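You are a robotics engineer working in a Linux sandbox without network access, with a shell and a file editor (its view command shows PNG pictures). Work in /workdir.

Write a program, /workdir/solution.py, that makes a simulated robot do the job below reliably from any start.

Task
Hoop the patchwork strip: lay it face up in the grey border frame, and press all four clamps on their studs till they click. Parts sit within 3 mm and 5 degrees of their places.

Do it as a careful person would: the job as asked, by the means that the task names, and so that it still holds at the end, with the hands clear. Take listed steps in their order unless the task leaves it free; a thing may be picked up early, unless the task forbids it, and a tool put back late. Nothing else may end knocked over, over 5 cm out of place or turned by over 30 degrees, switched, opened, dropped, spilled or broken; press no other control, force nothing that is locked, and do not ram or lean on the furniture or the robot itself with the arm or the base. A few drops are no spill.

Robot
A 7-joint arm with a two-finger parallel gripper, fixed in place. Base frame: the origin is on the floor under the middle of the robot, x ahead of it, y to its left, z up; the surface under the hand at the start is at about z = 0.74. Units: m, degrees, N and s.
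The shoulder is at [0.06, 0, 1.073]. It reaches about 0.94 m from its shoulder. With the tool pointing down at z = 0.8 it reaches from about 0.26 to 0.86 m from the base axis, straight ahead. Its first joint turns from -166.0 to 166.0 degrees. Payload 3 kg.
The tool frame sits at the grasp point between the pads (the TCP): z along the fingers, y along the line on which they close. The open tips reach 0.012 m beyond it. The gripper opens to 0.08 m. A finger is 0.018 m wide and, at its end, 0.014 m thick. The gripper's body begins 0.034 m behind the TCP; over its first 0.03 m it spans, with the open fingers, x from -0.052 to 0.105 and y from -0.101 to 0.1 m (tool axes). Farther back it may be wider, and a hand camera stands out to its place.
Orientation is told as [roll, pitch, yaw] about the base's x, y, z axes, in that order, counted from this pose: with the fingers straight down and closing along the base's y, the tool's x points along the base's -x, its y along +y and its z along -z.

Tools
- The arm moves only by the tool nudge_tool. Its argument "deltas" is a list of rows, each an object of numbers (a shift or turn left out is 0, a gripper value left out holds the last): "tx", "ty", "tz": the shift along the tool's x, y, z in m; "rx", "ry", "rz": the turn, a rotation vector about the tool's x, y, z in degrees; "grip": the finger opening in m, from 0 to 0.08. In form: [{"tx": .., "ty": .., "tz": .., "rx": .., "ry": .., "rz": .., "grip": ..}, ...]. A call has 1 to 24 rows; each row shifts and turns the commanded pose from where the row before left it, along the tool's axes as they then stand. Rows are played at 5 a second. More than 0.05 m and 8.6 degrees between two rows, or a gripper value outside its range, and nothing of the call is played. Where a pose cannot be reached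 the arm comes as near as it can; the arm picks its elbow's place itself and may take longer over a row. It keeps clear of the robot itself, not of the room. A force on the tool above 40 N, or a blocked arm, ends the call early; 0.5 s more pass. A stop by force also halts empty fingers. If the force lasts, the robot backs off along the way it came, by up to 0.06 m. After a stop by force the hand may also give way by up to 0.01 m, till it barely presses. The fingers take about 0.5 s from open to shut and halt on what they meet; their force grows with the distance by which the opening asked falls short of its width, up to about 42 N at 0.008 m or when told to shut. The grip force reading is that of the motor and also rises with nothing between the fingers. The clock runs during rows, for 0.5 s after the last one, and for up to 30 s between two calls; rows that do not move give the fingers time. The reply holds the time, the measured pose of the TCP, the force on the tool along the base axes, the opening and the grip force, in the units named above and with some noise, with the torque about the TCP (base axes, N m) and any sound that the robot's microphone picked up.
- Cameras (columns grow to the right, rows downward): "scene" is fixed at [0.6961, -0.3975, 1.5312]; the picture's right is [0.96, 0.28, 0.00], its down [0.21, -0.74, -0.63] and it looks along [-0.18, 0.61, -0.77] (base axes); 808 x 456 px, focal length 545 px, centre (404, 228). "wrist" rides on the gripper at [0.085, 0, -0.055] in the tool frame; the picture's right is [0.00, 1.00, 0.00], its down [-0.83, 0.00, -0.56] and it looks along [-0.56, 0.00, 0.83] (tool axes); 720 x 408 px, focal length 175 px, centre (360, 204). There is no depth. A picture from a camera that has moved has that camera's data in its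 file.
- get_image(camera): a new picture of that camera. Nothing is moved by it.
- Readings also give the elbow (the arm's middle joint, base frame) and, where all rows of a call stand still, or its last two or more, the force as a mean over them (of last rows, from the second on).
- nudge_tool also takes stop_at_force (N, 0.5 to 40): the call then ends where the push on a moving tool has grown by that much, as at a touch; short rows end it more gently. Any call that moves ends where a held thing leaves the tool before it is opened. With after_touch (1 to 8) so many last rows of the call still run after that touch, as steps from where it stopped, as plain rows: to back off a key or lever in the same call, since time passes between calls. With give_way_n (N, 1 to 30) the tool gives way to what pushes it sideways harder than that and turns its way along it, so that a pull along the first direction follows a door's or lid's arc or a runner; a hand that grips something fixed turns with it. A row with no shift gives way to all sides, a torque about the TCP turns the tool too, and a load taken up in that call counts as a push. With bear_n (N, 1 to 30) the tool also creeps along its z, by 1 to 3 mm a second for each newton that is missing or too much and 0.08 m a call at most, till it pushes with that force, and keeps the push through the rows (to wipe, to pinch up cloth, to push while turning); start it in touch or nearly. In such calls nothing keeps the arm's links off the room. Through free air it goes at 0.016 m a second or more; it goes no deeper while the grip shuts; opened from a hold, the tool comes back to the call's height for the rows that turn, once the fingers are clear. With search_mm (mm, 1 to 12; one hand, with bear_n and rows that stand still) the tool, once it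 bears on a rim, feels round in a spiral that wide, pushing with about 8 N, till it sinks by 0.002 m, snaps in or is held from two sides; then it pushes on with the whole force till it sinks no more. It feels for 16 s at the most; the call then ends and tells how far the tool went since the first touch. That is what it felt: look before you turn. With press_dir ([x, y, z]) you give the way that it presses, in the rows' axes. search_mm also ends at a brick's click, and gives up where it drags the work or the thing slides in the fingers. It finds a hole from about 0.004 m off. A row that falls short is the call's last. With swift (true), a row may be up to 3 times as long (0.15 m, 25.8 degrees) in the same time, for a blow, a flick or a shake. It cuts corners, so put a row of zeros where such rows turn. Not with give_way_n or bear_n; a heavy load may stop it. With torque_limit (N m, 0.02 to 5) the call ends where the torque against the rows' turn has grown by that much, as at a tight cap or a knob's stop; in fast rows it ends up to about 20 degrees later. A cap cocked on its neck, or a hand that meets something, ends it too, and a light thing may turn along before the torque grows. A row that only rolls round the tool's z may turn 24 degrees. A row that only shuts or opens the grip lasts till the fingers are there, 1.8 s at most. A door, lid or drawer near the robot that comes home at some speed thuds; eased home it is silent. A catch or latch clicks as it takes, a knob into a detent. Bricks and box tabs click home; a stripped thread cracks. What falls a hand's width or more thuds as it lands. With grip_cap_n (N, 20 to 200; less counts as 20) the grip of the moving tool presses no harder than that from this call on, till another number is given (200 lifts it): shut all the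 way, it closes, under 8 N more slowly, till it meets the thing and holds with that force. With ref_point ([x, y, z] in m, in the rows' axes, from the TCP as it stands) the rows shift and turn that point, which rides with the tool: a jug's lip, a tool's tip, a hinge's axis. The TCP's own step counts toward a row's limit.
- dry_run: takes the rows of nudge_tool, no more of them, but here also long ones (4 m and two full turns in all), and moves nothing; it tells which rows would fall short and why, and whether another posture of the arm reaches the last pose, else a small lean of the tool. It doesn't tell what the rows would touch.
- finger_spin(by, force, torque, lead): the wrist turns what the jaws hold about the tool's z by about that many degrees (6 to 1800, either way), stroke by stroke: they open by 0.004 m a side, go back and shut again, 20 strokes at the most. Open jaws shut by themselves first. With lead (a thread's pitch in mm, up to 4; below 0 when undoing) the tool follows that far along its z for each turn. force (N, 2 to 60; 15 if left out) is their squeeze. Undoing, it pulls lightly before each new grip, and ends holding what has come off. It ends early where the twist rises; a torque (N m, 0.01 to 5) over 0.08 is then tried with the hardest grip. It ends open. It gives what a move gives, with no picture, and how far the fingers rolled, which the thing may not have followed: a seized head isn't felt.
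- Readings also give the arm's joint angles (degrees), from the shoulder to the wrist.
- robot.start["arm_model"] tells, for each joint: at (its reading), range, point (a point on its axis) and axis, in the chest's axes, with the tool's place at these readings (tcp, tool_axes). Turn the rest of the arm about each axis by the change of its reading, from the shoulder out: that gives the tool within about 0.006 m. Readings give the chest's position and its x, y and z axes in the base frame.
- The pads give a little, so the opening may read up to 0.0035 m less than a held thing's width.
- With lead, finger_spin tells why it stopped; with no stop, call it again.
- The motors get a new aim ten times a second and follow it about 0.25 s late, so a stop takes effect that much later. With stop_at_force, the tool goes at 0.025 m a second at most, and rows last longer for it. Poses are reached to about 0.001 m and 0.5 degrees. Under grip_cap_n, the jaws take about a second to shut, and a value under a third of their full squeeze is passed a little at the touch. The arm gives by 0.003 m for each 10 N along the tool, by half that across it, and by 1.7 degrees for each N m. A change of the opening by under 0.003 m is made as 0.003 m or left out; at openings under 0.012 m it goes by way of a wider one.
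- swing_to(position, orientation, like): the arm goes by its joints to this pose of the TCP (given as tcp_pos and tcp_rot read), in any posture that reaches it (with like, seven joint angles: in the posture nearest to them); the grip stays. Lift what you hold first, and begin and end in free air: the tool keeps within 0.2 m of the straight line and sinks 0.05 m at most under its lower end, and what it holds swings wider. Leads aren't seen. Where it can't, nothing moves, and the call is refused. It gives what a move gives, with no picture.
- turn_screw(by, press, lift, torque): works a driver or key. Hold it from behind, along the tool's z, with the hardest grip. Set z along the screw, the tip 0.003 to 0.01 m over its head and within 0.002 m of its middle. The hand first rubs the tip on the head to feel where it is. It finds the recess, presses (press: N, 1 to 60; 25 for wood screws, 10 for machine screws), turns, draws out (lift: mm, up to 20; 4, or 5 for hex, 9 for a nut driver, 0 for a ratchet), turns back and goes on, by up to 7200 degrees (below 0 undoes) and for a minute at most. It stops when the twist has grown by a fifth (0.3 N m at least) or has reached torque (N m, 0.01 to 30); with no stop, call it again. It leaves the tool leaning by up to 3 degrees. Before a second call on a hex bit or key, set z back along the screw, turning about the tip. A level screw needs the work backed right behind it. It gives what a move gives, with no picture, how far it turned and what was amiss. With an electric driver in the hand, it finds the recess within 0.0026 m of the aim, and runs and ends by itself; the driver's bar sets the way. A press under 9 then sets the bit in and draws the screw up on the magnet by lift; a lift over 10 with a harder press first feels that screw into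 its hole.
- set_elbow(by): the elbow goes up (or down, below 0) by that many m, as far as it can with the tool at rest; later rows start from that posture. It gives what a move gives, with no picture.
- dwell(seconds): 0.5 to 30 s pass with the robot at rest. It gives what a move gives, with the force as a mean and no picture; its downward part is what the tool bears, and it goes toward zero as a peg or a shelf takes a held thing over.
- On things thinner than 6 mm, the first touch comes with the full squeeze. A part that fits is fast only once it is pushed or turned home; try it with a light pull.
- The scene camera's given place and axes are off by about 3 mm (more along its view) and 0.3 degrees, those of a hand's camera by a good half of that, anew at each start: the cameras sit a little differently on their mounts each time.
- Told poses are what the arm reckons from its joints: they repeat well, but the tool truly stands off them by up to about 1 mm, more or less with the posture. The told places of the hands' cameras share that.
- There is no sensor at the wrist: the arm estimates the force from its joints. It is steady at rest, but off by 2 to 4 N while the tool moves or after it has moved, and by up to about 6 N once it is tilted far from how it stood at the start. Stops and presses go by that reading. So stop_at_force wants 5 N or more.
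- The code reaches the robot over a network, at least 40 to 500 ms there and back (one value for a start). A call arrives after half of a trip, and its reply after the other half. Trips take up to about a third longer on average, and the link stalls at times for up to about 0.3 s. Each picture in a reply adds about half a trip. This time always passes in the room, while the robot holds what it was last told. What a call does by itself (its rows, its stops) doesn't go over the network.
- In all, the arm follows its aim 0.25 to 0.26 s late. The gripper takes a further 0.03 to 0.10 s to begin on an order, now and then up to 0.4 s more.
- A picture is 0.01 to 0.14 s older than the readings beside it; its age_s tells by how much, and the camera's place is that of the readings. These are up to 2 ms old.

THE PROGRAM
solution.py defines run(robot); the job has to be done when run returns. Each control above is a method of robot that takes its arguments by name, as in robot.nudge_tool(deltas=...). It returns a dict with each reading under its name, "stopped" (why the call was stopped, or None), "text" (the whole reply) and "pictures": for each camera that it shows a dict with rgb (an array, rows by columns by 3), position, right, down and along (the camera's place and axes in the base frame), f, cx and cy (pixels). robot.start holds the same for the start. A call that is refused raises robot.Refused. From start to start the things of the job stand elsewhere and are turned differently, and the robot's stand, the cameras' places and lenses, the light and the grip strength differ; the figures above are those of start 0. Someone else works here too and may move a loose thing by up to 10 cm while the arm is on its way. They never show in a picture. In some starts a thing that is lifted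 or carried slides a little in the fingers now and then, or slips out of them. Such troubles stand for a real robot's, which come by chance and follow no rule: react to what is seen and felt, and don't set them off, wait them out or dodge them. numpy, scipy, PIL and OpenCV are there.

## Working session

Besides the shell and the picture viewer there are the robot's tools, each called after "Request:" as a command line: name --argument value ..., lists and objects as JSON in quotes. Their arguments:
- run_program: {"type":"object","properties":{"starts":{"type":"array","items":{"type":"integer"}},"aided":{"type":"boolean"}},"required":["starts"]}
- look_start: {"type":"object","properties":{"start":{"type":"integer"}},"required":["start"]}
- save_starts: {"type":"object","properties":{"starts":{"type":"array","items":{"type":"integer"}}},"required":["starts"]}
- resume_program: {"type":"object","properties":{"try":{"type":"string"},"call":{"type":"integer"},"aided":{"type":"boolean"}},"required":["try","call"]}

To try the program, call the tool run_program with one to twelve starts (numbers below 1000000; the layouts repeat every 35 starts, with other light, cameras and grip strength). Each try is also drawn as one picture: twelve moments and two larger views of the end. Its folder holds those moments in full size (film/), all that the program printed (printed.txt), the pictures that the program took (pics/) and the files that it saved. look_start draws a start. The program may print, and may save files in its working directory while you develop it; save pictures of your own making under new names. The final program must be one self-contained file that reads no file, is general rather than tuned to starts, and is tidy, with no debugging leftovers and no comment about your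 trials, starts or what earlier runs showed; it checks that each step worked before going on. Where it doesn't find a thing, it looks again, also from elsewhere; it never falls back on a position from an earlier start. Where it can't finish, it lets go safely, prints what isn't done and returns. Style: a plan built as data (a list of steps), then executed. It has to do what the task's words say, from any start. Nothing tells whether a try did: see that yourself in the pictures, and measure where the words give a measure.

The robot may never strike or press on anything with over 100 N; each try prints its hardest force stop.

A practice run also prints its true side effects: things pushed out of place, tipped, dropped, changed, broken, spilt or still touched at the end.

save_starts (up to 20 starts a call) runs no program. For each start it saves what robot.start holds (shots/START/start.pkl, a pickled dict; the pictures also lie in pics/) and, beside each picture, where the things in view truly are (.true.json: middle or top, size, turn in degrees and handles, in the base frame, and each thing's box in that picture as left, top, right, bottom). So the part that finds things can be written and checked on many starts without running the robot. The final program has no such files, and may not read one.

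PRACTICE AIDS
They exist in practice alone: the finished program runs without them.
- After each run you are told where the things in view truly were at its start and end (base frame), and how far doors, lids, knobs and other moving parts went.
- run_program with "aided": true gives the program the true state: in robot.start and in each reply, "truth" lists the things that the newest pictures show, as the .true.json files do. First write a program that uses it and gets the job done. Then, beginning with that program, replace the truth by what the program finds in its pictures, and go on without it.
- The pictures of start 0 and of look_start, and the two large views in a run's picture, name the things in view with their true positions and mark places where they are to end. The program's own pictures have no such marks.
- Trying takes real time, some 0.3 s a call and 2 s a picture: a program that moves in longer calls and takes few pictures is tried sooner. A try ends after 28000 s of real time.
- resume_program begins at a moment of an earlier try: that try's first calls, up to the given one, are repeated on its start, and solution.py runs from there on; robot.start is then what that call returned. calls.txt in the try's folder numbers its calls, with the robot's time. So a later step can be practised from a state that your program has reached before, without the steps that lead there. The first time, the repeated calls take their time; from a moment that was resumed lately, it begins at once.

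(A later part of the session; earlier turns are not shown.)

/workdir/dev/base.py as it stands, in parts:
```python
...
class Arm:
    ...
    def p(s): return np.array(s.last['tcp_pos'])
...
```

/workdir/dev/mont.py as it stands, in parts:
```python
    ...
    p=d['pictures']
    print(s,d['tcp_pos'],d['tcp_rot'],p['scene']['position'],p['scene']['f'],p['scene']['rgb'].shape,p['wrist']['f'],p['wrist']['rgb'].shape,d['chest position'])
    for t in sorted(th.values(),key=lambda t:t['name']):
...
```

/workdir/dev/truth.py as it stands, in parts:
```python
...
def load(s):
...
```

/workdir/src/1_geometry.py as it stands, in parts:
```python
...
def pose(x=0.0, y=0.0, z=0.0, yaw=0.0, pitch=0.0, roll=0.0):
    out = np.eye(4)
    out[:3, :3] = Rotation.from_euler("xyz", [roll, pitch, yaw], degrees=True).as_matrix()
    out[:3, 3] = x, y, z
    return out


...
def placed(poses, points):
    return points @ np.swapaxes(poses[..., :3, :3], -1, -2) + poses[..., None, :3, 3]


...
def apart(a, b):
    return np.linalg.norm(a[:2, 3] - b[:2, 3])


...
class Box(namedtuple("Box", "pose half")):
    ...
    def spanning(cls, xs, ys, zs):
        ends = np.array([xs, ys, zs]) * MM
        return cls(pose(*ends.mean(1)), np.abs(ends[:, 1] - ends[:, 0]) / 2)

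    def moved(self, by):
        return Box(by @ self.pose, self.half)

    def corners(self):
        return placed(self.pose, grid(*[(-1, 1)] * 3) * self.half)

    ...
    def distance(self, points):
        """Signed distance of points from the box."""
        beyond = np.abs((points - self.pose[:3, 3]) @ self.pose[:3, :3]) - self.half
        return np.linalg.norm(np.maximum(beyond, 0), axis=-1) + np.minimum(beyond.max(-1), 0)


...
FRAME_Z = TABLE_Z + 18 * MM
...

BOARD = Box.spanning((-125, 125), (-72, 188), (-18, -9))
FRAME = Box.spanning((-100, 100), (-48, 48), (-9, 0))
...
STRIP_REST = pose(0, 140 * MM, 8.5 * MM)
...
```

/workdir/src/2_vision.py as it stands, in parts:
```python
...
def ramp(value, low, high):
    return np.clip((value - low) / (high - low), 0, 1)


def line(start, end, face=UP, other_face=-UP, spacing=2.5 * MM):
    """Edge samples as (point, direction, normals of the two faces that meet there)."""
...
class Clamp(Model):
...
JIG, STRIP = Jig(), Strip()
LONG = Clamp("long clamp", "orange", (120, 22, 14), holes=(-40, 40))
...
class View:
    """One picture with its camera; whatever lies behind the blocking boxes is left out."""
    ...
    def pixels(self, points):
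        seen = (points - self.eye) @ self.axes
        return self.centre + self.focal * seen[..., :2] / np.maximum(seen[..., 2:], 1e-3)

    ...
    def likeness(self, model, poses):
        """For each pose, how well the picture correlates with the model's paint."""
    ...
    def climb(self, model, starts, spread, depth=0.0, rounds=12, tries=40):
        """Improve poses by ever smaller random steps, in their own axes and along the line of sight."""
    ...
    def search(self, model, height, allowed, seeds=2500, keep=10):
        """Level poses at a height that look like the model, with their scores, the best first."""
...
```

```bash
cd /workdir; cat src/2_vision.py; cat dev/t_scene.py; cat dev/truth.py; cat dev/base.py; cat dev/vis.py; cat dev/show.py; cat dev/pr.sh
```

```text
# ---------------------------------------------------------------------------- how things look

WHITE, BLUE, RED = (0.92, 0.90, 0.84), (0.17, 0.24, 0.48), (0.70, 0.21, 0.19)
TEAL, YELLOW = (0.17, 0.43, 0.47), (0.86, 0.73, 0.27)
WOOD, BROWN, DARK_GREY, GREY = (0.84, 0.73, 0.53), (0.36, 0.22, 0.14), (0.31, 0.32, 0.34), (0.55,) * 3


def opponent(rgb):
    """Colours as brightness and two stressed colour differences."""
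    mix = np.array([[0.3, 1.5, 0], [0.3, -1.5, 1.2], [0.3, 0, -1.2]], np.float32)
    return np.asarray(rgb, np.float32) @ mix


def ramp(value, low, high):
    return np.clip((value - low) / (high - low), 0, 1)


def line(start, end, face=UP, other_face=-UP, spacing=2.5 * MM):
    """Edge samples as (point, direction, normals of the two faces that meet there)."""
    start, end = np.array(start), np.array(end)
    length = np.linalg.norm(end - start)
    count = max(2, round(length / spacing))
    return [(start + (end - start) * (i + 0.5) / count, (end - start) / length, face, other_face)
            for i in range(count)]


def circle(x, y, z, radius):
    turns = np.linspace(0, 2 * np.pi, 20, endpoint=False)
    return [((x + radius * c, y + radius * s, z), (-s, c, 0), UP, -UP)
            for c, s in zip(np.cos(turns), np.sin(turns))]


def box_lines(box):
    samples, axes = [], np.eye(3)
    for along, (s, t) in itertools.product(range(3), grid((-1, 1), (-1, 1))):
        a, b = s * axes[along - 1], t * axes[along - 2]
        middle, half = box.pose[:3, 3] + (a + b) * box.half, axes[along] * (box.half - MM)
        samples += line(middle - half, middle + half, a, b)
    return samples


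class Model:
    """A thing's looks: spots with the colour that they should show, and edges."""
    layer = "colour"

    def paint(self, eyes):
        return self.colours[None]

    def outline(self, eye):
        """Printed lines and the edges that bound the thing, seen from a place in its own frame."""
        points, directions, face, other_face = np.swapaxes(self.edges, 0, 1)
        shown = (((eye - points) * face).sum(1) > 0) != (((eye - points) * other_face).sum(1) > 0)
        return points[shown], directions[shown]


class Jig(Model):
    key, threshold = "wood", 0.6

    def __init__(self):
        spots = np.r_[grid(np.linspace(-140, 140, 15), np.linspace(-87, 203, 15), [-18]),
                      grid(np.linspace(-105, 105, 15), np.linspace(-54, 54, 9), [-18])] * MM
        colours = np.tile(GREY, (len(spots), 1))
        window = Box.spanning((-72, 72), (-20, 20), (-10, -9))
        for box, colour in [(BOARD, WOOD), *[(s, BROWN) for s in STOPS], (FRAME, DARK_GREY), (window, WOOD)]:
            inside = (np.abs(spots - box.pose[:3, 3]) <= box.half)[:, :2].all(1)
            spots[inside, 2], colours[inside] = box.pose[2, 3] + box.half[2], colour
        bare = (np.abs(spots - STRIP_REST[:3, 3])[:, :2] > (0.095, 0.04)).any(1)
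        self.spots, self.colours = spots[bare], opponent(colours[bare])
        self.key_spots = spots[bare & (colours == WOOD).all(1)]
        # Only beside its corners does the frame stand out against the wood.
        edges = np.array(box_lines(FRAME))
        x, y = np.abs(edges[:, 0, :2].T) / MM
        self.edges = edges[((x > 73) & (x < 95)) | ((y > 32) & (y < 43))]


class Strip(Model):
    name, key, threshold = "strip", "yellow", 0.7
    box = Box.spanning((-80, 80), (-27.5, 27.5), (-1.5, 1.5))

    def __init__(self):
        length, _, top = self.box.half
        patch, border = length / 3, 19.8 * MM
        self.spots = grid(np.linspace(-0.077, 0.077, 30), np.linspace(-0.024, 0.024, 9), [top])
        x, y = np.abs(self.spots[:, :2].T)
        colours = np.array([YELLOW, TEAL, RED])[(x // patch).astype(int)]
        colours[y > border * (x % patch) / patch] = WHITE
        colours[y > border] = BLUE
        self.colours, self.key_spots = opponent(colours), self.spots[(colours == YELLOW).all(1)]
        edges = []
        for side in (border, -border):
            edges += line((-length, side, top), (length, side, top))
            for end, n in grid((patch, -patch), range(3)):
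                edges += line((end * n, 0, top), (end * (n + 1), side, top))[1:-1]
                if n < 2:
                    edges += line((end * (n + 1), 0, top), (end * (n + 1), side, top))[1:-1]
        self.edges = np.array(edges)


class Clamp(Model):
    threshold = 0.72

    def __init__(self, name, layer, size, holes=()):
        self.name, self.layer, self.key = name, layer, layer
        self.box = Box(np.eye(4), np.array(size) * MM / 2)
        half = self.box.half
        self.holes = grid(np.array(holes) * MM, [0], [half[2]]).reshape(-1, 3)
        self.key_spots = grid(np.linspace(-0.9, 0.9, 9), (-0.6, 0, 0.6), [1]) * half
        rims = [Box(np.eye(4), half + (grow, grow, 0)).edge_points(0.012) for grow in (-1.5 * MM, 2 * MM, 5 * MM)]
        self.spots = np.vstack([self.key_spots, *rims])
        self.edges = np.array(box_lines(self.box) + [e for h in self.holes for e in circle(*h, 3.5 * MM)])

    def paint(self, eyes):
        """1 where the line of sight through a spot meets the clamp, else 0."""
        rays = self.spots - eyes[:, None]
        with np.errstate(divide="ignore", invalid="ignore"):
            a, b = [(s * self.box.half - eyes[:, None]) / rays for s in (-1, 1)]
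        return (np.minimum(a, b).max(-1) <= np.maximum(a, b).min(-1))[..., None].astype(np.float32)


JIG, STRIP = Jig(), Strip()
LONG = Clamp("long clamp", "orange", (120, 22, 14), holes=(-40, 40))
SHORT = Clamp("short clamp", "teal", (42, 22, 14), holes=(-11, 11))


# ---------------------------------------------------------------------------- pictures

Fit = namedtuple("Fit", "pose support")


class View:
    """One picture with its camera; whatever lies behind the blocking boxes is left out."""

    def __init__(self, picture, correction=0.0, blockers=()):
        self.axes = np.column_stack([picture[k] for k in ("right", "down", "along")])
        self.eye = np.asarray(picture["position"], float) + correction
        self.focal, self.centre = picture["f"], np.array([picture["cx"], picture["cy"]]) - 0.5
        self.random = np.random.default_rng(0)
        self.layers = self.colour_layers(np.asarray(picture["rgb"], np.float32) / 255)
        self.clear = np.ones(self.layers["orange"].shape, np.uint8)
        for box in blockers:
            self.block(box)

    @staticmethod
    def colour_layers(rgb):
        high, low = rgb.max(2), rgb.min(2)
        greys = rgb[(high - low < 0.2 * high) & (high > 0.25) & (high < 0.9)]
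        if len(greys):
            cast = np.median(greys / greys.mean(1, keepdims=True), axis=0)
            rgb = rgb / cast
        r, g, b = np.moveaxis(rgb, 2, 0)
        warm, golden = (r - g) / (r + g + 0.02), (g - b) / (g + b + 0.02)
        return {"colour": opponent(rgb),
                "orange": ramp(warm, 0.03, 0.28) * ramp(r, 0.3, 0.55) * ramp(golden, 0.03, 0.12),
                "teal": ramp((g - r - 0.5 * np.abs(g - b)) / (g + r + 0.05), 0.04, 0.3),
                "yellow": ramp(golden, 0.2, 0.4) * ramp(-warm, -0.16, -0.1) * ramp(r, 0.3, 0.5),
                "wood": ramp(golden, 0.04, 0.12) * ramp(-warm, -0.16, -0.1) * ramp(warm, -0.01, 0.02)}

    def block(self, box):
        points = Box(box.pose, box.half + 1.5 * MM).edge_points(0.005)
        points = points[(points - self.eye) @ self.axes[:, 2] > 5 * MM]
        if len(points) > 2:
            cv2.fillConvexPoly(self.clear, cv2.convexHull(self.pixels(points).astype(np.int32)), 0)

    def pixels(self, points):
        seen = (points - self.eye) @ self.axes
        return self.centre + self.focal * seen[..., :2] / np.maximum(seen[..., 2:], 1e-3)

    def sample(self, layer, pixels):
        values = cv2.remap(self.layers[layer], pixels.astype(np.float32), None, cv2.INTER_LINEAR)
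        return values.reshape(*pixels.shape[:2], -1)

    def shows(self, pixels):
        return cv2.remap(self.clear, pixels.astype(np.float32), None, cv2.INTER_NEAREST) > 0

    def likeness(self, model, poses):
        """For each pose, how well the picture correlates with the model's paint."""
        scores = []
        for batch in np.array_split(poses, len(poses) // 500 + 1):
            pixels = self.pixels(placed(batch, model.spots))
            weight = self.shows(pixels)[..., None].astype(np.float32)
            count = weight.sum(1, keepdims=True) + 1e-3
            eyes = np.einsum("nji,nj->ni", batch[:, :3, :3], self.eye - batch[:, :3, 3])
            got, want = [weight * (v - (weight * v).sum(1, keepdims=True) / count)
                         for v in (self.sample(model.layer, pixels), model.paint(eyes))]
            count = count.ravel()
            spread = ((got ** 2).sum((1, 2)) + 0.004 * count) * (want ** 2).sum((1, 2))
            scores.append((got * want).sum((1, 2)) / np.sqrt(spread + 1e-6)
                          * np.minimum(1, count / (0.7 * len(model.spots))))
        return np.concatenate(scores)

    def climb(self, model, starts, spread, depth=0.0, rounds=12, tries=40):
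        """Improve poses by ever smaller random steps, in their own axes and along the line of sight."""
        best = np.array(starts)
        for scale in np.geomspace(1, 0.06, rounds):
            noise = self.random.normal(size=(len(best), tries, 7)) * scale
            noise[:, 0] = 0
            trials = best[:, None] @ twists(noise[..., :6].reshape(-1, 6) * spread).reshape(-1, tries, 4, 4)
            sight = self.eye - trials[..., :3, 3]
            trials = shifted(trials, sight / sight[..., 2:] * noise[..., 6:] * depth)
            scores = self.likeness(model, trials.reshape(-1, 4, 4)).reshape(-1, tries)
            best = trials[np.arange(len(best)), scores.argmax(1)]
        order = np.argsort(-scores.max(1))
        return best[order], scores.max(1)[order]

    def search(self, model, height, allowed, seeds=2500, keep=10):
        """Level poses at a height that look like the model, with their scores, the best first."""
        rows, columns = np.nonzero((self.layers[model.key] > 0.3) & (self.clear > 0))
        rays = np.c_[(np.c_[columns, rows] - self.centre) / self.focal, np.ones(len(rows))] @ self.axes.T
        rays = rays[rays[:, 2] < -0.2 * np.linalg.norm(rays, axis=1)]
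        points = self.eye + rays * (height + model.key_spots[0, 2] - self.eye[2]) / rays[:, 2:]
        points = points[allowed(points)]
        if not len(points):
            return []
        # Thin them to an even grid, so that near things get no more seeds than far ones.
        points = points[np.unique(np.round(points[:, :2] / (3 * MM)), axis=0, return_index=True)[1]]
        poses = twists(np.c_[np.zeros((seeds, 5)), self.random.uniform(-180, 180, seeds)])
        anchors = np.einsum("nij,nj->ni", poses[:, :3, :3], self.random.choice(model.key_spots, seeds))
        poses[:, :3, 3] = self.random.choice(points, seeds) - anchors
        size = np.abs(model.spots[:, 0]).max()
        starts = []
        for candidate in poses[np.argsort(-self.likeness(model, poses))[:seeds // 8]]:
            if len(starts) < keep and all(apart(candidate, s) > size / 3 for s in starts):
                starts.append(candidate)
        found = []
        for candidate, score in zip(*self.climb(model, starts, (size / 6, size / 8, 0, 0, 0, 14))):
            if allowed(candidate[None, :3, 3])[0] and all(apart(candidate, f) > size / 3 for f, _ in found):
                found.append((candidate, score))
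        return found

    def edge_pixels(self, model, at, reach):
        """For the model's edges in view: points, normals in the picture, the edge found, its strength."""
        points, directions = model.outline(placed(np.linalg.inv(at), self.eye[None])[0])
        pixels = self.pixels(placed(at, points))
        tangents = self.pixels(placed(at, points + 1e-4 * directions)) - pixels
        tangents /= np.linalg.norm(tangents, axis=1, keepdims=True) + 1e-12
        normals = tangents[:, ::-1] * (1, -1)
        offsets = np.arange(-reach, reach + 0.01, 0.25)
        across = pixels[:, None] + normals[:, None] * offsets[:, None]
        change = 0
        for layer in {"colour", model.layer}:
            change = change + (sum(s * self.sample(layer, across + (0.7 * s * normals + t * tangents)[:, None])
                                   for s in (-1, 1) for t in (-0.8, 0, 0.8)) ** 2).sum(-1)
        change = np.sqrt(change) / 3
        peak = np.clip((change * np.exp(-0.5 * (offsets / reach) ** 2)).argmax(1), 0, len(offsets) - 1)
        near = np.abs(np.arange(len(offsets)) - peak[:, None]) <= 4
        height = (change * near).max(1)
        hump = np.maximum(change - 0.6 * height[:, None], 0) * near + 1e-9
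        found = pixels + normals * ((hump * offsets).sum(1) / hump.sum(1))[:, None]
        shown = self.shows(across).all(1)
        return points[shown], normals[shown], found[shown], height[shown]

    def fit(self, model, start, spread, prior=None):
        """Snap the model's edges to the picture's; the pose may leave the prior by about the spread."""
        at, stiffness = start, np.diag(1 / np.square(spread))
        nudges = twists(np.diag([1e-5] * 3 + [1e-2] * 3))
        for reach in (4, 3, 2, 2):
            points, normals, found, strength = self.edge_pixels(model, at, reach)
            if len(points) < 12:
                return Fit(start, 0.0)
            for _ in range(3):
                pixels = self.pixels(placed(at, points))
                miss = ((found - pixels) * normals).sum(1)
                slopes = ((self.pixels(placed(at @ nudges, points)) - pixels) * normals).sum(2).T
                slopes /= [1e-5] * 3 + [1e-2] * 3
                weight = 2 * ramp(strength, 0.03, 0.25) / (1 + (4 * miss / reach) ** 2)
                pull = stiffness @ step_between(start if prior is None else prior, at)
                normal = slopes.T * weight @ slopes + stiffness
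                at = at @ twists(np.linalg.solve(normal, slopes.T * weight @ miss - pull))[0]
        return Fit(at, np.mean((np.abs(miss) < 0.8) & (strength > 0.05)))

import sys,time; sys.path.insert(0,'/workdir/dev')
exec(open('/workdir/src/1_geometry.py').read()+open('/workdir/src/2_vision.py').read())
from truth import load
def err(A,B,sym=180):
    d=step_between(B,A); y=(yaw_of(A)-yaw_of(B)+sym/2)%sym-sym/2
    return f'{apart(A,B)*1e3:.0f}mm,{y:.0f}d'
for s in range(35):
    d,o=load(s); t=time.time()
    for cam in sys.argv[1:]:
        v=View(d['pictures'][cam])
        reach=lambda p:(np.hypot(p[:,0],p[:,1])<1.05)&(np.hypot(p[:,0],p[:,1])>0.3)
        J=v.search(JIG,FRAME_Z,reach,seeds=12000,keep=20)
        out=f'{s} {cam} jig '+' '.join(f'{sc:.2f}({err(T,o["jig"],360)})' for T,sc in J[:2])
        near=lambda p:np.linalg.norm(p[:,:2]-o['jig'][:2,3],axis=1)<0.45
        for m,k,z in((STRIP,'strip',.7665),(LONG,'long',.747),(SHORT,'short',.747)):
            F=v.search(m,z,near)
            out+=f' | {k} '+' '.join(f'{sc:.2f}'+(lambda B:f'({err(T,B)})' if apart(T,B)<.02 else '(X)')(min(o[k],key=lambda B:apart(T,B))) for T,sc in F[:len(o[k])+1])
        print(out,f'{time.time()-t:.1f}s',flush=True)
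import pickle,json,numpy as np
def load(s):
    d=pickle.load(open(f'/workdir/shots/{s}/start.pkl','rb'))
    th={}
    for c in ('scene','wrist'):
        for t in json.load(open(f'/workdir/shots/{s}/pics/000_{c}.true.json'))['things']:
            th[(t['name'],tuple(t['centre']))]=t
    out={'strip':[],'long':[],'short':[]}
    def P(c,yaw):
        T=np.eye(4);a=np.radians(yaw);T[:2,:2]=[[np.cos(a),-np.sin(a)],[np.sin(a),np.cos(a)]];T[:3,3]=c;return T
    for t in th.values():
        if 'strip' in t['name']: out['strip'].append(P(t['centre'][:2]+[0.7665],t['yaw']))
        if 'long frame' in t['name']: out['long'].append(P(t['centre'],t['yaw']))
        if 'short frame' in t['name']: out['short'].append(P(t['centre'],t['yaw']+90))
    J=out['strip'][0].copy(); J[:3,3]-=0.14*J[:3,1]; J[2,3]=0.758; out['jig']=J
    return d,out
import numpy as np, pickle
from scipy.spatial.transform import Rotation as Rot
DOWN=np.diag([-1.,1,-1])
def rot_of(rpy): return Rot.from_euler('xyz',rpy,degrees=True).as_matrix()@DOWN
def brief(r):
    return ' | '.join(l for l in r['text'].split('\n') if not l.startswith(('chest','elbow','joints allow','joint angles')))
class Arm:
    def __init__(s,robot):
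        s.r=robot; s.last=robot.start; s.shots=[]
    @property
    def p(s): return np.array(s.last['tcp_pos'])
    @property
    def R(s): return rot_of(s.last['tcp_rot'])
    def rows(s,p,R,step=0.045,ang=8):
        p=np.array(p,float); rv=Rot.from_matrix(s.R.T@R).as_rotvec()
        n=int(max(1,np.ceil(np.linalg.norm(p-s.p)/step),np.ceil(np.degrees(np.linalg.norm(rv))/ang)))
        out=[];Rc=s.R
        for i in range(n):
            t=Rc.T@(p-s.p)/n; d=np.degrees(rv/n)
            out.append(dict(tx=t[0],ty=t[1],tz=t[2],rx=d[0],ry=d[1],rz=d[2])); Rc=Rc@Rot.from_rotvec(rv/n).as_matrix()
        return [{k:float(v) for k,v in r.items()} for r in out]
    def raw(s,rows,tag='',**kw):
        s.last=s.r.nudge_tool(deltas=rows,**kw); print(tag,'::',brief(s.last)); return s.last
    def go(s,p,rpy,step=0.045,grip=None,**kw):
        R=rot_of(rpy); rows=s.rows(p,R,step)
        if grip is not None: rows[0]['grip']=grip
        for i in range(0,len(rows),24):
            s.raw(rows[i:i+24],f'go {np.round(p,4)} {rpy}',**kw)
        return s.last
    def fine(s,p,rpy,n=2):
        for i in range(n): s.go(p,rpy)
    def grip(s,g,**kw): return s.raw([{'grip':g},{}],f'grip {g}',**kw)
    def shot(s,tag,cam='wrist'):
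        r=s.r.get_image(camera=cam); s.shots.append(dict(tag=tag,pic=r['pictures'][cam],truth=r.get('truth'),last={k:v for k,v in s.last.items() if k not in('pictures','truth')}))
        pickle.dump(s.shots,open('shots.pkl','wb'))
        if r.get('truth'): print(tag,[(t['name'],t['centre'],t['yaw'],t['tilt'],t['foot_top_z']) for t in r['truth'] if 'strip' in t['name'] or 'clamp' in t['name']])
import pickle,cv2,numpy as np
def proj(p,X):
    q=np.asarray(X,float)-p['position']; d=q@p['along']
    return np.stack([p['cx']+p['f']*(q@p['right'])/d,p['cy']+p['f']*(q@p['down'])/d],-1)
def ray(p,u,v): return p['along']+p['right']*(u-p['cx'])/p['f']+p['down']*(v-p['cy'])/p['f']
def hit(p,u,v,z):
    r=ray(p,u,v); return p['position']+r*(z-p['position'][2])/r[2]
def rect(p,c,z,w,h,res=0.0002,off=-0.5):
    # image right = +y, image down = +x
    ys=c[1]+(np.arange(int(w/res))-int(w/res)/2+.5)*res; xs=c[0]+(np.arange(int(h/res))-int(h/res)/2+.5)*res
    X=np.stack([xs[:,None]+0*ys,ys+0*xs[:,None],np.full((len(xs),len(ys)),z)],-1)
    uv=(proj(p,X)+off).astype(np.float32)
    return cv2.remap(p['rgb'][...,::-1].copy(),uv[...,0],uv[...,1],cv2.INTER_CUBIC)
def grid(im,res=0.0002,step=0.01):
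    im=im.copy();h,w=im.shape[:2]
    for k in range(-30,31):
        x=int(round(w/2+k*step/res)); y=int(round(h/2+k*step/res))
        if 0<=x<w: im[:12,x]=(0,255,0); im[-12:,x]=(0,255,0); cv2.putText(im,str(k*10),(x-8,24),0,.35,(0,255,0))
        if 0<=y<h: im[y,:12]=(0,255,0); im[y,-12:]=(0,255,0); cv2.putText(im,str(k*10),(14,y+3),0,.35,(0,255,0))
    return im
import sys,pickle,cv2,numpy as np
S=pickle.load(open(sys.argv[1]+'/shots.pkl','rb'))
idx=[int(i) for i in sys.argv[2:]] or range(len(S))
ims=[]
for i in idx:
    im=cv2.resize(S[i]['pic']['rgb'][...,::-1].copy(),(720,408)); cv2.putText(im,f"{i} {S[i]['tag']}",(5,20),0,.6,(0,255,0),2); ims.append(im)
if len(ims)%2: ims.append(ims[0]*0)
cv2.imwrite('/workdir/dev/a.png',np.vstack([np.hstack(ims[i:i+2]) for i in range(0,len(ims),2)]))
sed -e "s/ | moment: [^|]*|/ |/; s/ | mean force: [^|]*|/ |/; s/time_s: //; s/tcp_pos: //; s/tcp_rot: //; s/ft_force: /F/; s/finger_gap: /gap /; s/finger_force: /gf /; s/ frame clamp//g; s/patchwork //; s/('long', \[0.755, 0.401[^)]*), //; s/, ('short', \[0.856[^)]*)//" $1/printed.txt | cut -c1-300
```

View /workdir/start0/pics/000_scene.png

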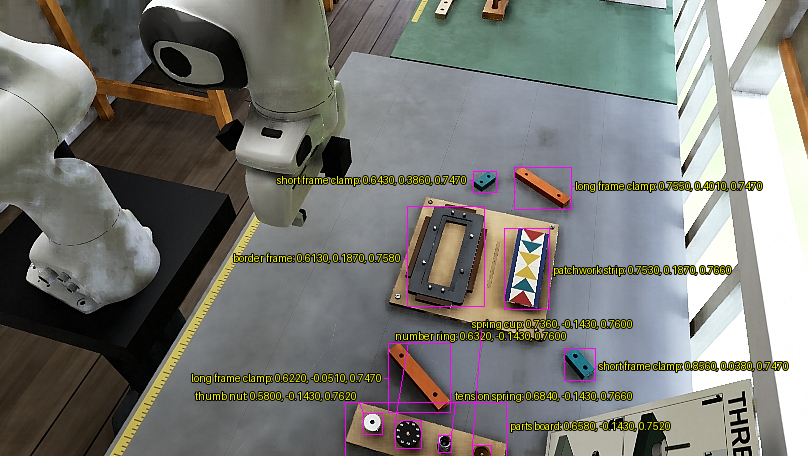

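View /workdir/start0/pics/000_wrist.png

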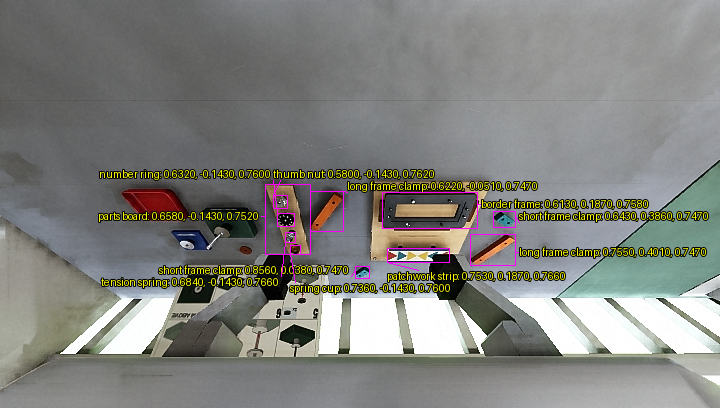

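```bash
cd /workdir; cat > dev/t2.py <<'EOF'
import sys,time; sys.path.insert(0,'/workdir/dev')
exec(open('/workdir/src/1_geometry.py').read()+open('/workdir/src/2_vision.py').read())
from truth import load
ims=[]
for s in map(int,sys.argv[1:]):
    d,o=load(s); v=View(d['pictures']['scene'])
    near=lambda p:np.linalg.norm(p[:,:2]-o['jig'][:2,3],axis=1)<0.45
    F=v.search(LONG,.747,near)
    im=d['pictures']['scene']['rgb'][...,::-1].copy()
    lay=cv2.cvtColor((v.layers['orange']*255).astype(np.uint8),cv2.COLOR_GRAY2BGR)
    for T,sc in F[:4]:
        px=v.pixels(LONG.box.moved(T).corners())
        for I in (im,):
            cv2.polylines(I,[cv2.convexHull(px.astype(np.int32))],True,(0,255,0),1); cv2.putText(I,f'{sc:.2f}',tuple(px[0].astype(int)),0,.45,(255,0,255),1)
    ims.append(np.hstack([im,lay]))
cv2.imwrite('/workdir/dev/a.png',np.vstack(ims))
EOF
python dev/t2.py 7 23 24
```

```text
(no output)
```

View /workdir/dev/a.png

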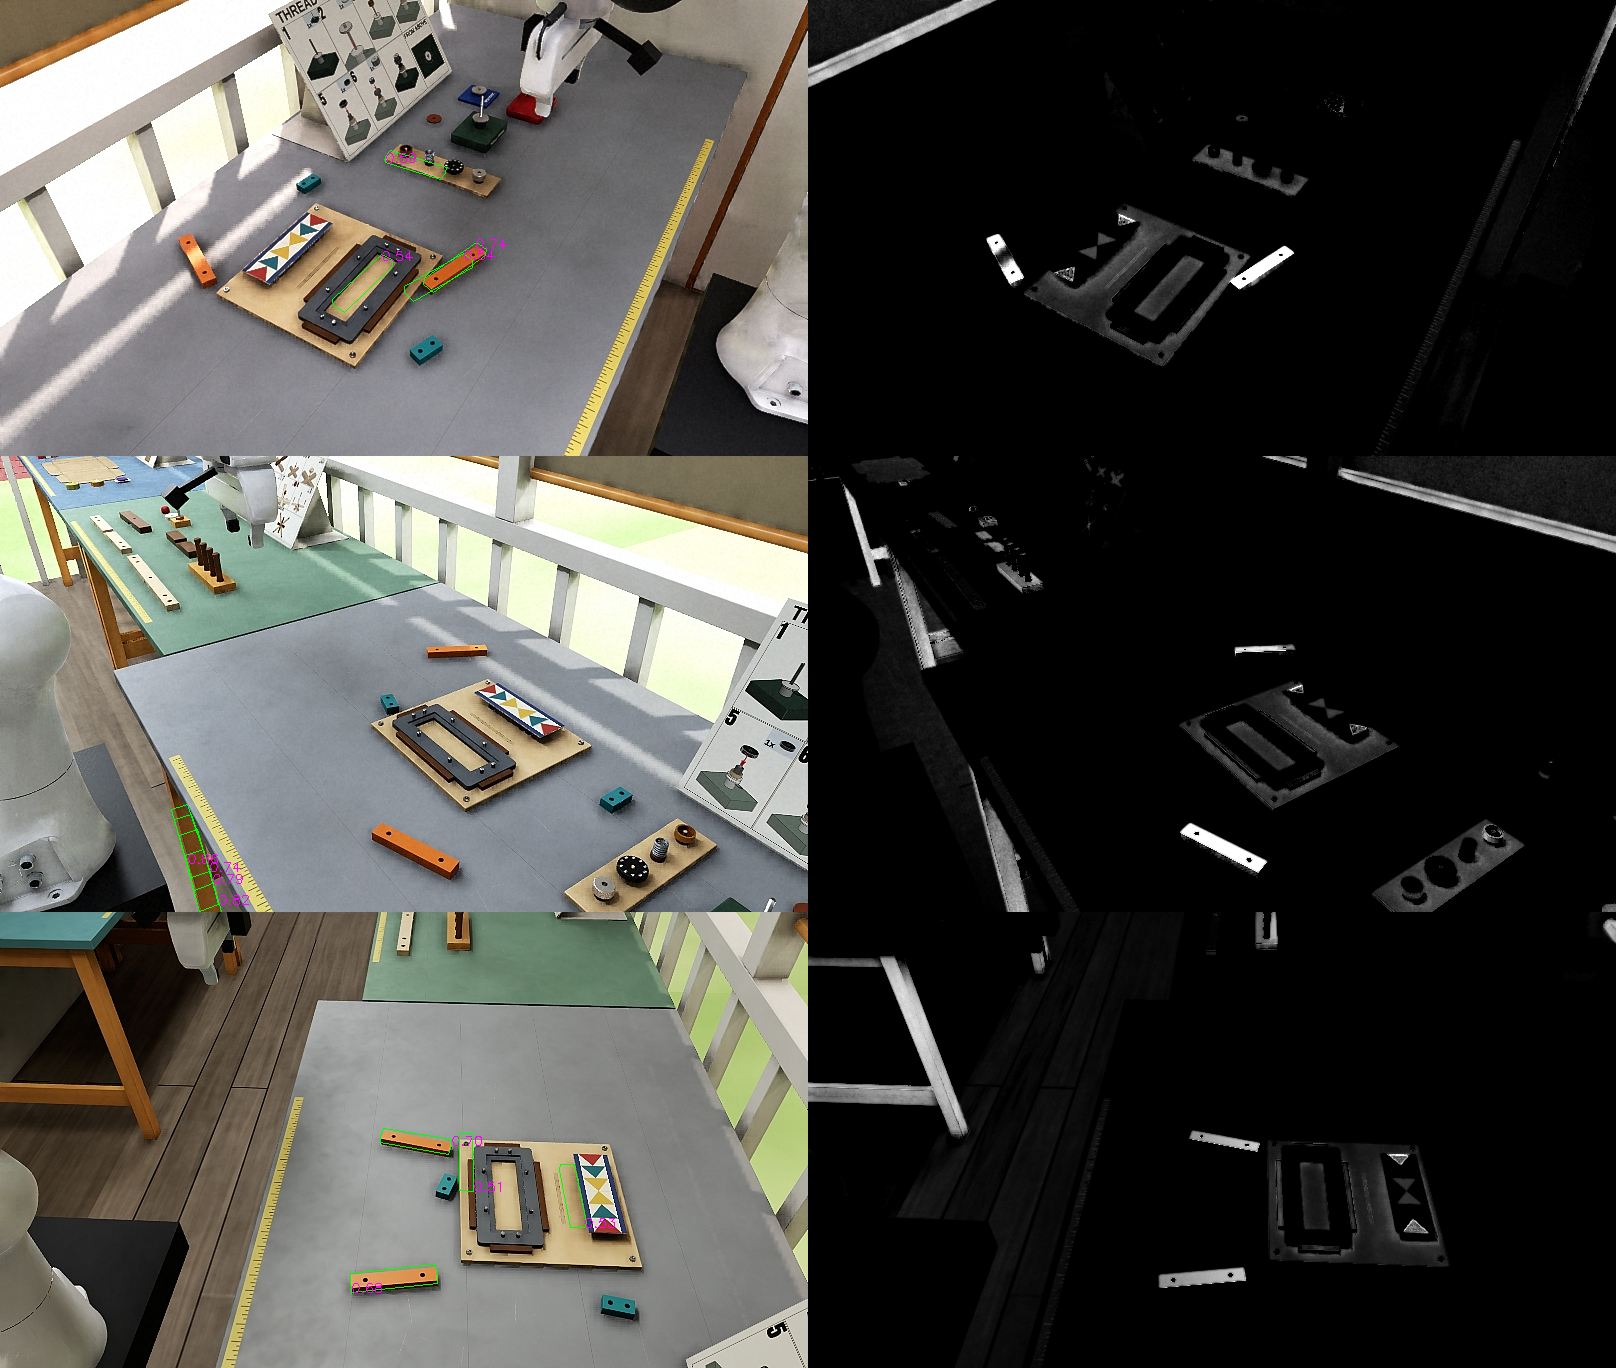

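```bash
cd /workdir; cat > dev/t3.py <<'EOF'
import sys,time; sys.path.insert(0,'/workdir/dev')
exec(open('/workdir/src/1_geometry.py').read()+open('/workdir/src/2_vision.py').read())
from truth import load
ims=[]
for s in (0,23,11):
    d,o=load(s); v=View(d['pictures']['scene'])
    xs=np.arange(-0.8,0.8,0.003); ys=np.arange(0.6,-0.6,-0.003)
    P=np.stack([xs[None]+0*ys[:,None],0*xs[None]+ys[:,None],np.full((len(ys),len(xs)),-0.018)],-1)
    uv=v.pixels(placed(o['jig'],P.reshape(-1,3))).reshape(len(ys),len(xs),2).astype(np.float32)
    im=cv2.remap(d['pictures']['scene']['rgb'][...,::-1].copy(),uv,None,cv2.INTER_LINEAR)
    for k in range(-8,9):
        x=int((k*.1+.8)/.003); cv2.line(im,(x,0),(x,8),(0,255,0)); cv2.putText(im,str(k),(x-5,20),0,.35,(0,255,0))
        y=int((.6-k*.1)/.003); cv2.line(im,(0,y),(8,y),(0,255,0)); cv2.putText(im,str(k),(10,y+3),0,.35,(0,255,0))
    ims.append(im)
cv2.imwrite('/workdir/dev/a.png',np.hstack(ims))
P=[]
for s in range(35):
    d,o=load(s)
    for k in('long','short'):
        for T in o[k]:
            P.append(np.linalg.inv(o['jig'])[:3]@T[:,3])
    if s in(0,1,11,22): print(s,d['chest position'],d['arm_model'].keys() if hasattr(d['arm_model'],'keys') else d['arm_model'])
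P=np.array(P); print(P.min(0),P.max(0))
print(d['arm_model'])
EOF
python dev/t3.py
```

```text
0 [-0.0002, -0.0001, 1.0731] dict_keys(['at', 'range', 'point', 'axis', 'slides', 'tcp', 'tool_axes'])
1 [-0.0001, -0.0001, 1.0731] dict_keys(['at', 'range', 'point', 'axis', 'slides', 'tcp', 'tool_axes'])
11 [0.0003, 0.0002, 1.073] dict_keys(['at', 'range', 'point', 'axis', 'slides', 'tcp', 'tool_axes'])
22 [0.0001, 0.0001, 1.0729] dict_keys(['at', 'range', 'point', 'axis', 'slides', 'tcp', 'tool_axes'])
[-0.303 -0.239 -0.011] [ 0.261  0.298 -0.011]
{'at': [75.43, -12.0, 0.65, 134.28, 0.17, 57.75, 75.91], 'range': [[-164.0, 164.0], [-99.0, 99.0], [-164.0, 164.0], [6.0, 174.0], [-164.0, 164.0], [-33.0, 179.0], [-209.0, 119.0]], 'point': [[0.06, 0.0, 0.0], [0.06, 0.0, 0.0], [0.0435, -0.0636, 0.3091], [0.0629, 0.0148, 0.3262], [0.152, 0.3725, 0.1909], [0.152, 0.3725, 0.1909], [0.1732, 0.4579, 0.0838]], 'axis': [[0.0, 0.0, 1.0], [-0.9678, 0.2516, 0.0], [-0.0523, -0.2012, 0.9782], [-0.9706, 0.2408, -0.0024], [0.2048, 0.8202, -0.5341], [-0.9702, 0.2424, 0.0002], [-0.0003, -0.0005, -1.0]], 'slides': [False, False, False, False, False, False, False], 'tcp': [0.1732, 0.4578, -0.0162], 'tool_axes': [[-1.0, -0.001, 0.0004], [-0.001, 1.0, -0.0005], [-0.0003, -0.0005, -1.0]]}
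```

View /workdir/dev/a.png

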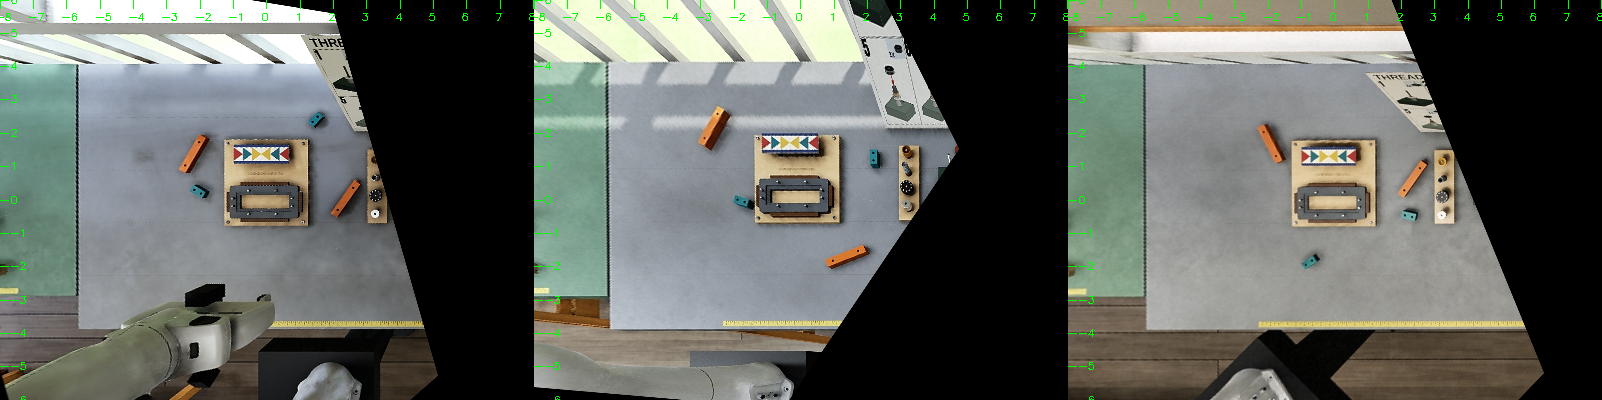

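```bash
cd /workdir; python - <<'EOF'
import re
p='src/1_geometry.py'; s=open(p).read()
s=s.replace('BOARD = Box.spanning(','BENCH = Box.spanning((-550, 420), (-370, 410), (-60, -18))\nBOARD = Box.spanning(')
open(p,'w').write(s)
p='src/2_vision.py'; s=open(p).read()
s=s.replace('''        """1 where the line of sight through a spot meets the clamp, else 0."""
        rays = self.spots - eyes[:, None]
        with np.errstate(divide="ignore", invalid="ignore"):
            a, b = [(s * self.box.half - eyes[:, None]) / rays for s in (-1, 1)]
        return (np.minimum(a, b).max(-1) <= np.maximum(a, b).min(-1))[..., None].astype(np.float32)
''','''        """1 where the line of sight through a spot meets the clamp's top, less on its sides, else 0."""
        rays = self.spots - eyes[:, None]
        with np.errstate(divide="ignore", invalid="ignore"):
            a, b = [(s * self.box.half - eyes[:, None]) / rays for s in (-1, 1)]
        entry = np.minimum(a, b)
        met = entry.max(-1) <= np.maximum(a, b).min(-1)
        return (met * np.where(entry.argmax(-1) == 2, 1, 0.6))[..., None].astype(np.float32)
''')
s=s.replace('''            spread = ((got ** 2).sum((1, 2)) + 0.004 * count) * (want ** 2).sum((1, 2))''','''            spread = ((got ** 2).sum((1, 2)) + model.faintest * count) * (want ** 2).sum((1, 2))''')
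s=s.replace('''    layer = "colour"

    def paint''','''    layer, faintest = "colour", 0.004

    def paint''')
s=s.replace('''class Clamp(Model):
    threshold = 0.72
''','''class Clamp(Model):
    threshold, faintest = 0.66, 0.015
''')
s=s.replace("def search(self, model, height, allowed, seeds=2500, keep=10):","def search(self, model, height, allowed, hints=(), seeds=2500, keep=10):")
s=s.replace('''        starts = []
        for candidate in poses[np.argsort(-self.likeness(model, poses))[:seeds // 8]]:
            if len(starts) < keep and all(apart(candidate, s) > size / 3 for s in starts):
                starts.append(candidate)
        found = []
        for candidate, score in zip(*self.climb(model, starts, (size / 6, size / 8, 0, 0, 0, 14))):''','''        starts = []
        for candidate in poses[np.argsort(-self.likeness(model, poses))[:seeds // 8]]:
            if len(starts) < keep and all(apart(candidate, s) > size / 3 for s in starts):
                starts.append(candidate)
        found = []
        for candidate, score in zip(*self.climb(model, [*hints, *starts], (size / 6, size / 8, 0, 0, 0, 14))):''')
s=s.replace('''"orange": ramp(warm, 0.03, 0.28) * ramp(r, 0.3, 0.55) * ramp(golden, 0.03, 0.12),''','''"orange": ramp(warm, 0.04, 0.24) * ramp(r, 0.3, 0.55) * ramp(golden, 0.03, 0.12),''')
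open(p,'w').write(s)
p='dev/t_scene.py'; s=open(p).read()
s=s.replace("J=v.search(JIG,FRAME_Z,reach,seeds=12000,keep=20)","H=[T@pose(yaw=a,z=0)@np.linalg.inv(STRIP_REST) for T,sc in v.search(STRIP,.7665,reach)[:1] for a in (0,180)]\n        J=v.search(JIG,FRAME_Z,reach,H,seeds=8000)")
s=s.replace("near=lambda p:np.linalg.norm(p[:,:2]-o['jig'][:2,3],axis=1)<0.45","near=lambda p:BENCH.moved(o['jig']).distance(p*(1,1,0)+(0,0,.73))<0")
open(p,'w').write(s)
EOF
python dev/t_scene.py scene
```

```text
0 scene jig 0.85(6mm,1d) 0.32(639mm,34d) | strip 0.95(4mm,-0d) 0.31(X) | long 0.85(3mm,0d) 0.82(4mm,-0d) 0.65(X) | short 0.90(3mm,3d) 0.86(6mm,2d) 0.57(X) 1.4s
1 scene jig 0.88(6mm,-1d) 0.36(444mm,-4d) | strip 0.95(7mm,0d) 0.35(X) | long 0.89(6mm,-0d) 0.89(6mm,-1d) 0.56(X) | short 0.93(5mm,-0d) 0.93(8mm,1d) 0.55(X) 1.3s
2 scene jig 0.92(2mm,1d) 0.40(448mm,4d) | strip 0.94(1mm,0d) 0.33(X) | long 0.93(3mm,1d) 0.91(3mm,-1d) 0.68(X) | short 0.95(3mm,0d) 0.93(1mm,1d) 0.52(X) 1.2s
3 scene jig 0.80(3mm,1d) 0.31(623mm,-133d) | strip 0.94(3mm,0d) 0.27(X) | long 0.85(6mm,0d) 0.84(2mm,1d) | short 0.90(1mm,-0d) 0.83(6mm,8d) 0.51(X) 1.2s
4 scene jig 0.88(13mm,-0d) 0.37(1592mm,-7d) | strip 0.95(14mm,0d) 0.29(X) | long 0.89(9mm,-0d) 0.87(14mm,-0d) 0.62(X) | short 0.92(15mm,-2d) 0.92(10mm,-0d) 0.59(12mm,-87d) 1.2s
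5 scene jig 0.86(8mm,-1d) 0.39(999mm,135d) | strip 0.96(9mm,0d) 0.31(X) | long 0.85(11mm,1d) 0.85(9mm,-0d) 0.62(X) | short 0.92(9mm,1d) 0.92(8mm,2d) 0.54(X) 1.2s
6 scene jig 0.87(1mm,-0d) 0.40(851mm,-146d) | strip 0.94(1mm,-0d) 0.26(X) | long 0.85(2mm,1d) 0.84(3mm,-0d) 0.45(X) | short 0.93(1mm,-0d) 0.85(0mm,1d) 0.53(X) 1.2s
7 scene jig 0.78(14mm,1d) 0.32(984mm,20d) | strip 0.94(14mm,0d) 0.31(X) | long 0.84(18mm,1d) 0.77(14mm,-1d) 0.58(X) | short 0.91(11mm,1d) 0.88(17mm,-4d) 0.62(6mm,67d) 1.2s
8 scene jig 0.71(2mm,1d) 0.36(116mm,114d) | strip 0.95(1mm,-0d) 0.31(X) | long 0.78(2mm,-0d) 0.70(4mm,-2d) 0.59(X) | short 0.92(3mm,-0d) 0.78(4mm,4d) 0.53(X) 1.2s
9 scene jig 0.87(3mm,0d) 0.36(828mm,164d) | strip 0.93(3mm,-0d) 0.31(X) | long 0.91(2mm,0d) 0.88(2mm,-0d) 0.68(X) | short 0.92(3mm,0d) 0.91(3mm,0d) 0.52(X) 1.2s
10 scene jig 0.84(4mm,-0d) 0.33(770mm,3d) | strip 0.96(4mm,0d) 0.32(X) | long 0.82(4mm,2d) 0.82(4mm,-1d) 0.38(X) | short 0.90(4mm,4d) 0.89(3mm,-0d) 0.62(10mm,82d) 1.2s
11 scene jig 0.87(4mm,0d) 0.34(857mm,-150d) | strip 0.93(4mm,0d) 0.33(X) | long 0.85(0mm,1d) 0.84(6mm,-0d) 0.57(X) | short 0.90(4mm,-1d) 0.78(4mm,3d) 0.50(X) 1.1s
12 scene jig 0.86(7mm,-0d) 0.35(465mm,1d) | strip 0.94(7mm,0d) 0.31(X) | long 0.90(9mm,-0d) 0.90(7mm,0d) 0.48(X) | short 0.95(7mm,0d) 0.90(8mm,2d) 0.51(X) 1.2s
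13 scene jig 0.84(10mm,-0d) 0.35(442mm,-5d) | strip 0.92(11mm,1d) 0.28(X) | long 0.93(9mm,1d) 0.86(11mm,-0d) 0.74(X) | short 0.89(10mm,-0d) 0.87(12mm,2d) 0.60(14mm,59d) 1.2s
14 scene jig 0.89(4mm,-0d) 0.31(434mm,-3d) | strip 0.94(2mm,0d) 0.31(X) | long 0.91(3mm,0d) 0.88(2mm,0d) 0.52(X) | short 0.94(3mm,2d) 0.92(2mm,2d) 0.53(12mm,-58d) 1.3s
15 scene jig 0.87(3mm,-1d) 0.36(1184mm,-22d) | strip 0.97(4mm,-0d) 0.31(X) | long 0.87(3mm,-0d) 0.86(7mm,0d) 0.55(X) | short 0.92(5mm,-2d) 0.88(4mm,-2d) 0.53(X) 1.3s
16 scene jig 0.88(6mm,1d) 0.37(750mm,170d) | strip 0.94(10mm,0d) 0.30(X) | long 0.87(13mm,-0d) 0.80(6mm,0d) 0.65(20mm,1d) | short 0.92(11mm,-0d) 0.89(8mm,3d) 0.57(X) 1.3s
17 scene jig 0.86(8mm,1d) 0.35(460mm,1d) | strip 0.94(7mm,-0d) 0.35(X) | long 0.92(7mm,-0d) 0.87(8mm,0d) 0.62(X) | short 0.94(5mm,-0d) 0.92(7mm,-1d) 0.54(X) 1.3s
18 scene jig 0.89(10mm,0d) 0.37(1126mm,159d) | strip 0.93(9mm,0d) 0.31(X) | long 0.90(10mm,0d) 0.86(11mm,0d) 0.46(X) | short 0.91(9mm,1d) 0.90(10mm,-1d) 0.57(X) 1.3s
19 scene jig 0.84(2mm,1d) 0.33(441mm,8d) | strip 0.95(1mm,-0d) 0.29(X) | long 0.91(1mm,0d) 0.87(4mm,-1d) 0.70(X) | short 0.91(3mm,-1d) 0.87(2mm,-1d) 0.54(X) 1.3s
20 scene jig 0.83(8mm,0d) 0.36(989mm,12d) | strip 0.90(8mm,0d) 0.29(X) | long 0.90(6mm,-1d) 0.85(3mm,0d) 0.58(X) | short 0.91(6mm,1d) 0.90(9mm,1d) 0.52(X) 1.2s
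21 scene jig 0.91(5mm,0d) 0.34(453mm,3d) | strip 0.94(3mm,0d) 0.30(X) | long 0.90(6mm,-1d) 0.89(7mm,-1d) 0.62(X) | short 0.91(3mm,1d) 0.91(2mm,1d) 0.52(X) 1.2s
22 scene jig 0.89(4mm,-0d) 0.33(453mm,4d) | strip 0.93(5mm,-0d) 0.33(X) | long 0.90(4mm,-1d) 0.81(6mm,-1d) 0.47(X) | short 0.93(5mm,-0d) 0.91(6mm,-1d) 0.55(X) 1.2s
23 scene jig 0.81(3mm,0d) 0.30(1003mm,169d) | strip 0.94(4mm,0d) 0.33(X) | long 0.83(2mm,-1d) 0.72(7mm,1d) 0.48(X) | short 0.90(5mm,-1d) 0.88(3mm,-1d) 0.64(9mm,-55d) 1.2s
24 scene jig 0.86(7mm,0d) 0.29(975mm,-141d) | strip 0.96(8mm,-0d) 0.26(X) | long 0.80(6mm,1d) 0.78(8mm,-1d) 0.56(X) | short 0.92(6mm,1d) 0.90(7mm,4d) 0.56(X) 1.3s
25 scene jig 0.86(12mm,0d) 0.43(1288mm,-98d) | strip 0.96(12mm,0d) 0.30(X) | long 0.77(13mm,-1d) 0.77(13mm,-0d) 0.57(X) | short 0.93(12mm,3d) 0.86(13mm,-1d) 0.57(X) 1.3s
26 scene jig 0.78(6mm,0d) 0.32(966mm,20d) | strip 0.96(6mm,-0d) 0.30(X) | long 0.79(7mm,-1d) 0.78(7mm,-0d) | short 0.88(6mm,-1d) 0.87(9mm,-2d) 0.65(7mm,-82d) 1.2s
27 scene jig 0.79(5mm,1d) 0.39(55mm,-1d) | strip 0.97(7mm,0d) 0.31(X) | long 0.87(7mm,-0d) 0.71(10mm,-2d) 0.55(X) | short 0.90(5mm,4d) 0.68(10mm,7d) 0.55(X) 1.2s
28 scene jig 0.85(1mm,0d) 0.34(1077mm,-145d) | strip 0.96(1mm,0d) 0.35(X) | long 0.86(1mm,-1d) 0.81(1mm,-0d) 0.59(X) | short 0.92(1mm,4d) 0.88(2mm,3d) 0.55(X) 1.2s
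29 scene jig 0.76(7mm,-0d) 0.31(167mm,-180d) | strip 0.91(9mm,0d) 0.27(X) | long 0.87(6mm,1d) 0.86(8mm,1d) 0.52(X) | short 0.93(6mm,2d) 0.90(9mm,3d) 0.75(X) 1.1s
30 scene jig 0.93(3mm,0d) 0.36(873mm,150d) | strip 0.96(3mm,0d) 0.31(X) | long 0.91(4mm,0d) 0.79(3mm,-1d) 0.46(X) | short 0.94(1mm,0d) 0.89(2mm,0d) 0.54(X) 1.2s
31 scene jig 0.85(4mm,0d) 0.39(1139mm,-32d) | strip 0.96(1mm,0d) 0.32(X) | long 0.88(3mm,-1d) 0.88(1mm,-0d) 0.51(X) | short 0.91(0mm,0d) 0.88(1mm,-0d) 0.57(X) 1.2s
32 scene jig 0.84(7mm,-1d) 0.34(692mm,0d) | strip 0.92(7mm,0d) 0.29(X) | long 0.87(7mm,-1d) 0.86(8mm,-0d) 0.48(X) | short 0.90(10mm,-0d) 0.86(11mm,-4d) 0.63(X) 1.2s
33 scene jig 0.90(5mm,0d) 0.32(497mm,5d) | strip 0.95(5mm,0d) 0.31(X) | long 0.90(5mm,0d) 0.88(8mm,-0d) 0.48(X) | short 0.92(4mm,-0d) 0.90(6mm,-3d) 0.57(8mm,85d) 1.2s
34 scene jig 0.75(6mm,-1d) 0.39(994mm,7d) | strip 0.92(3mm,-0d) 0.30(X) | long 0.90(1mm,-1d) 0.85(2mm,0d) 0.58(X) | short 0.90(3mm,-1d) 0.87(4mm,-0d) 0.53(X) 1.2s
```

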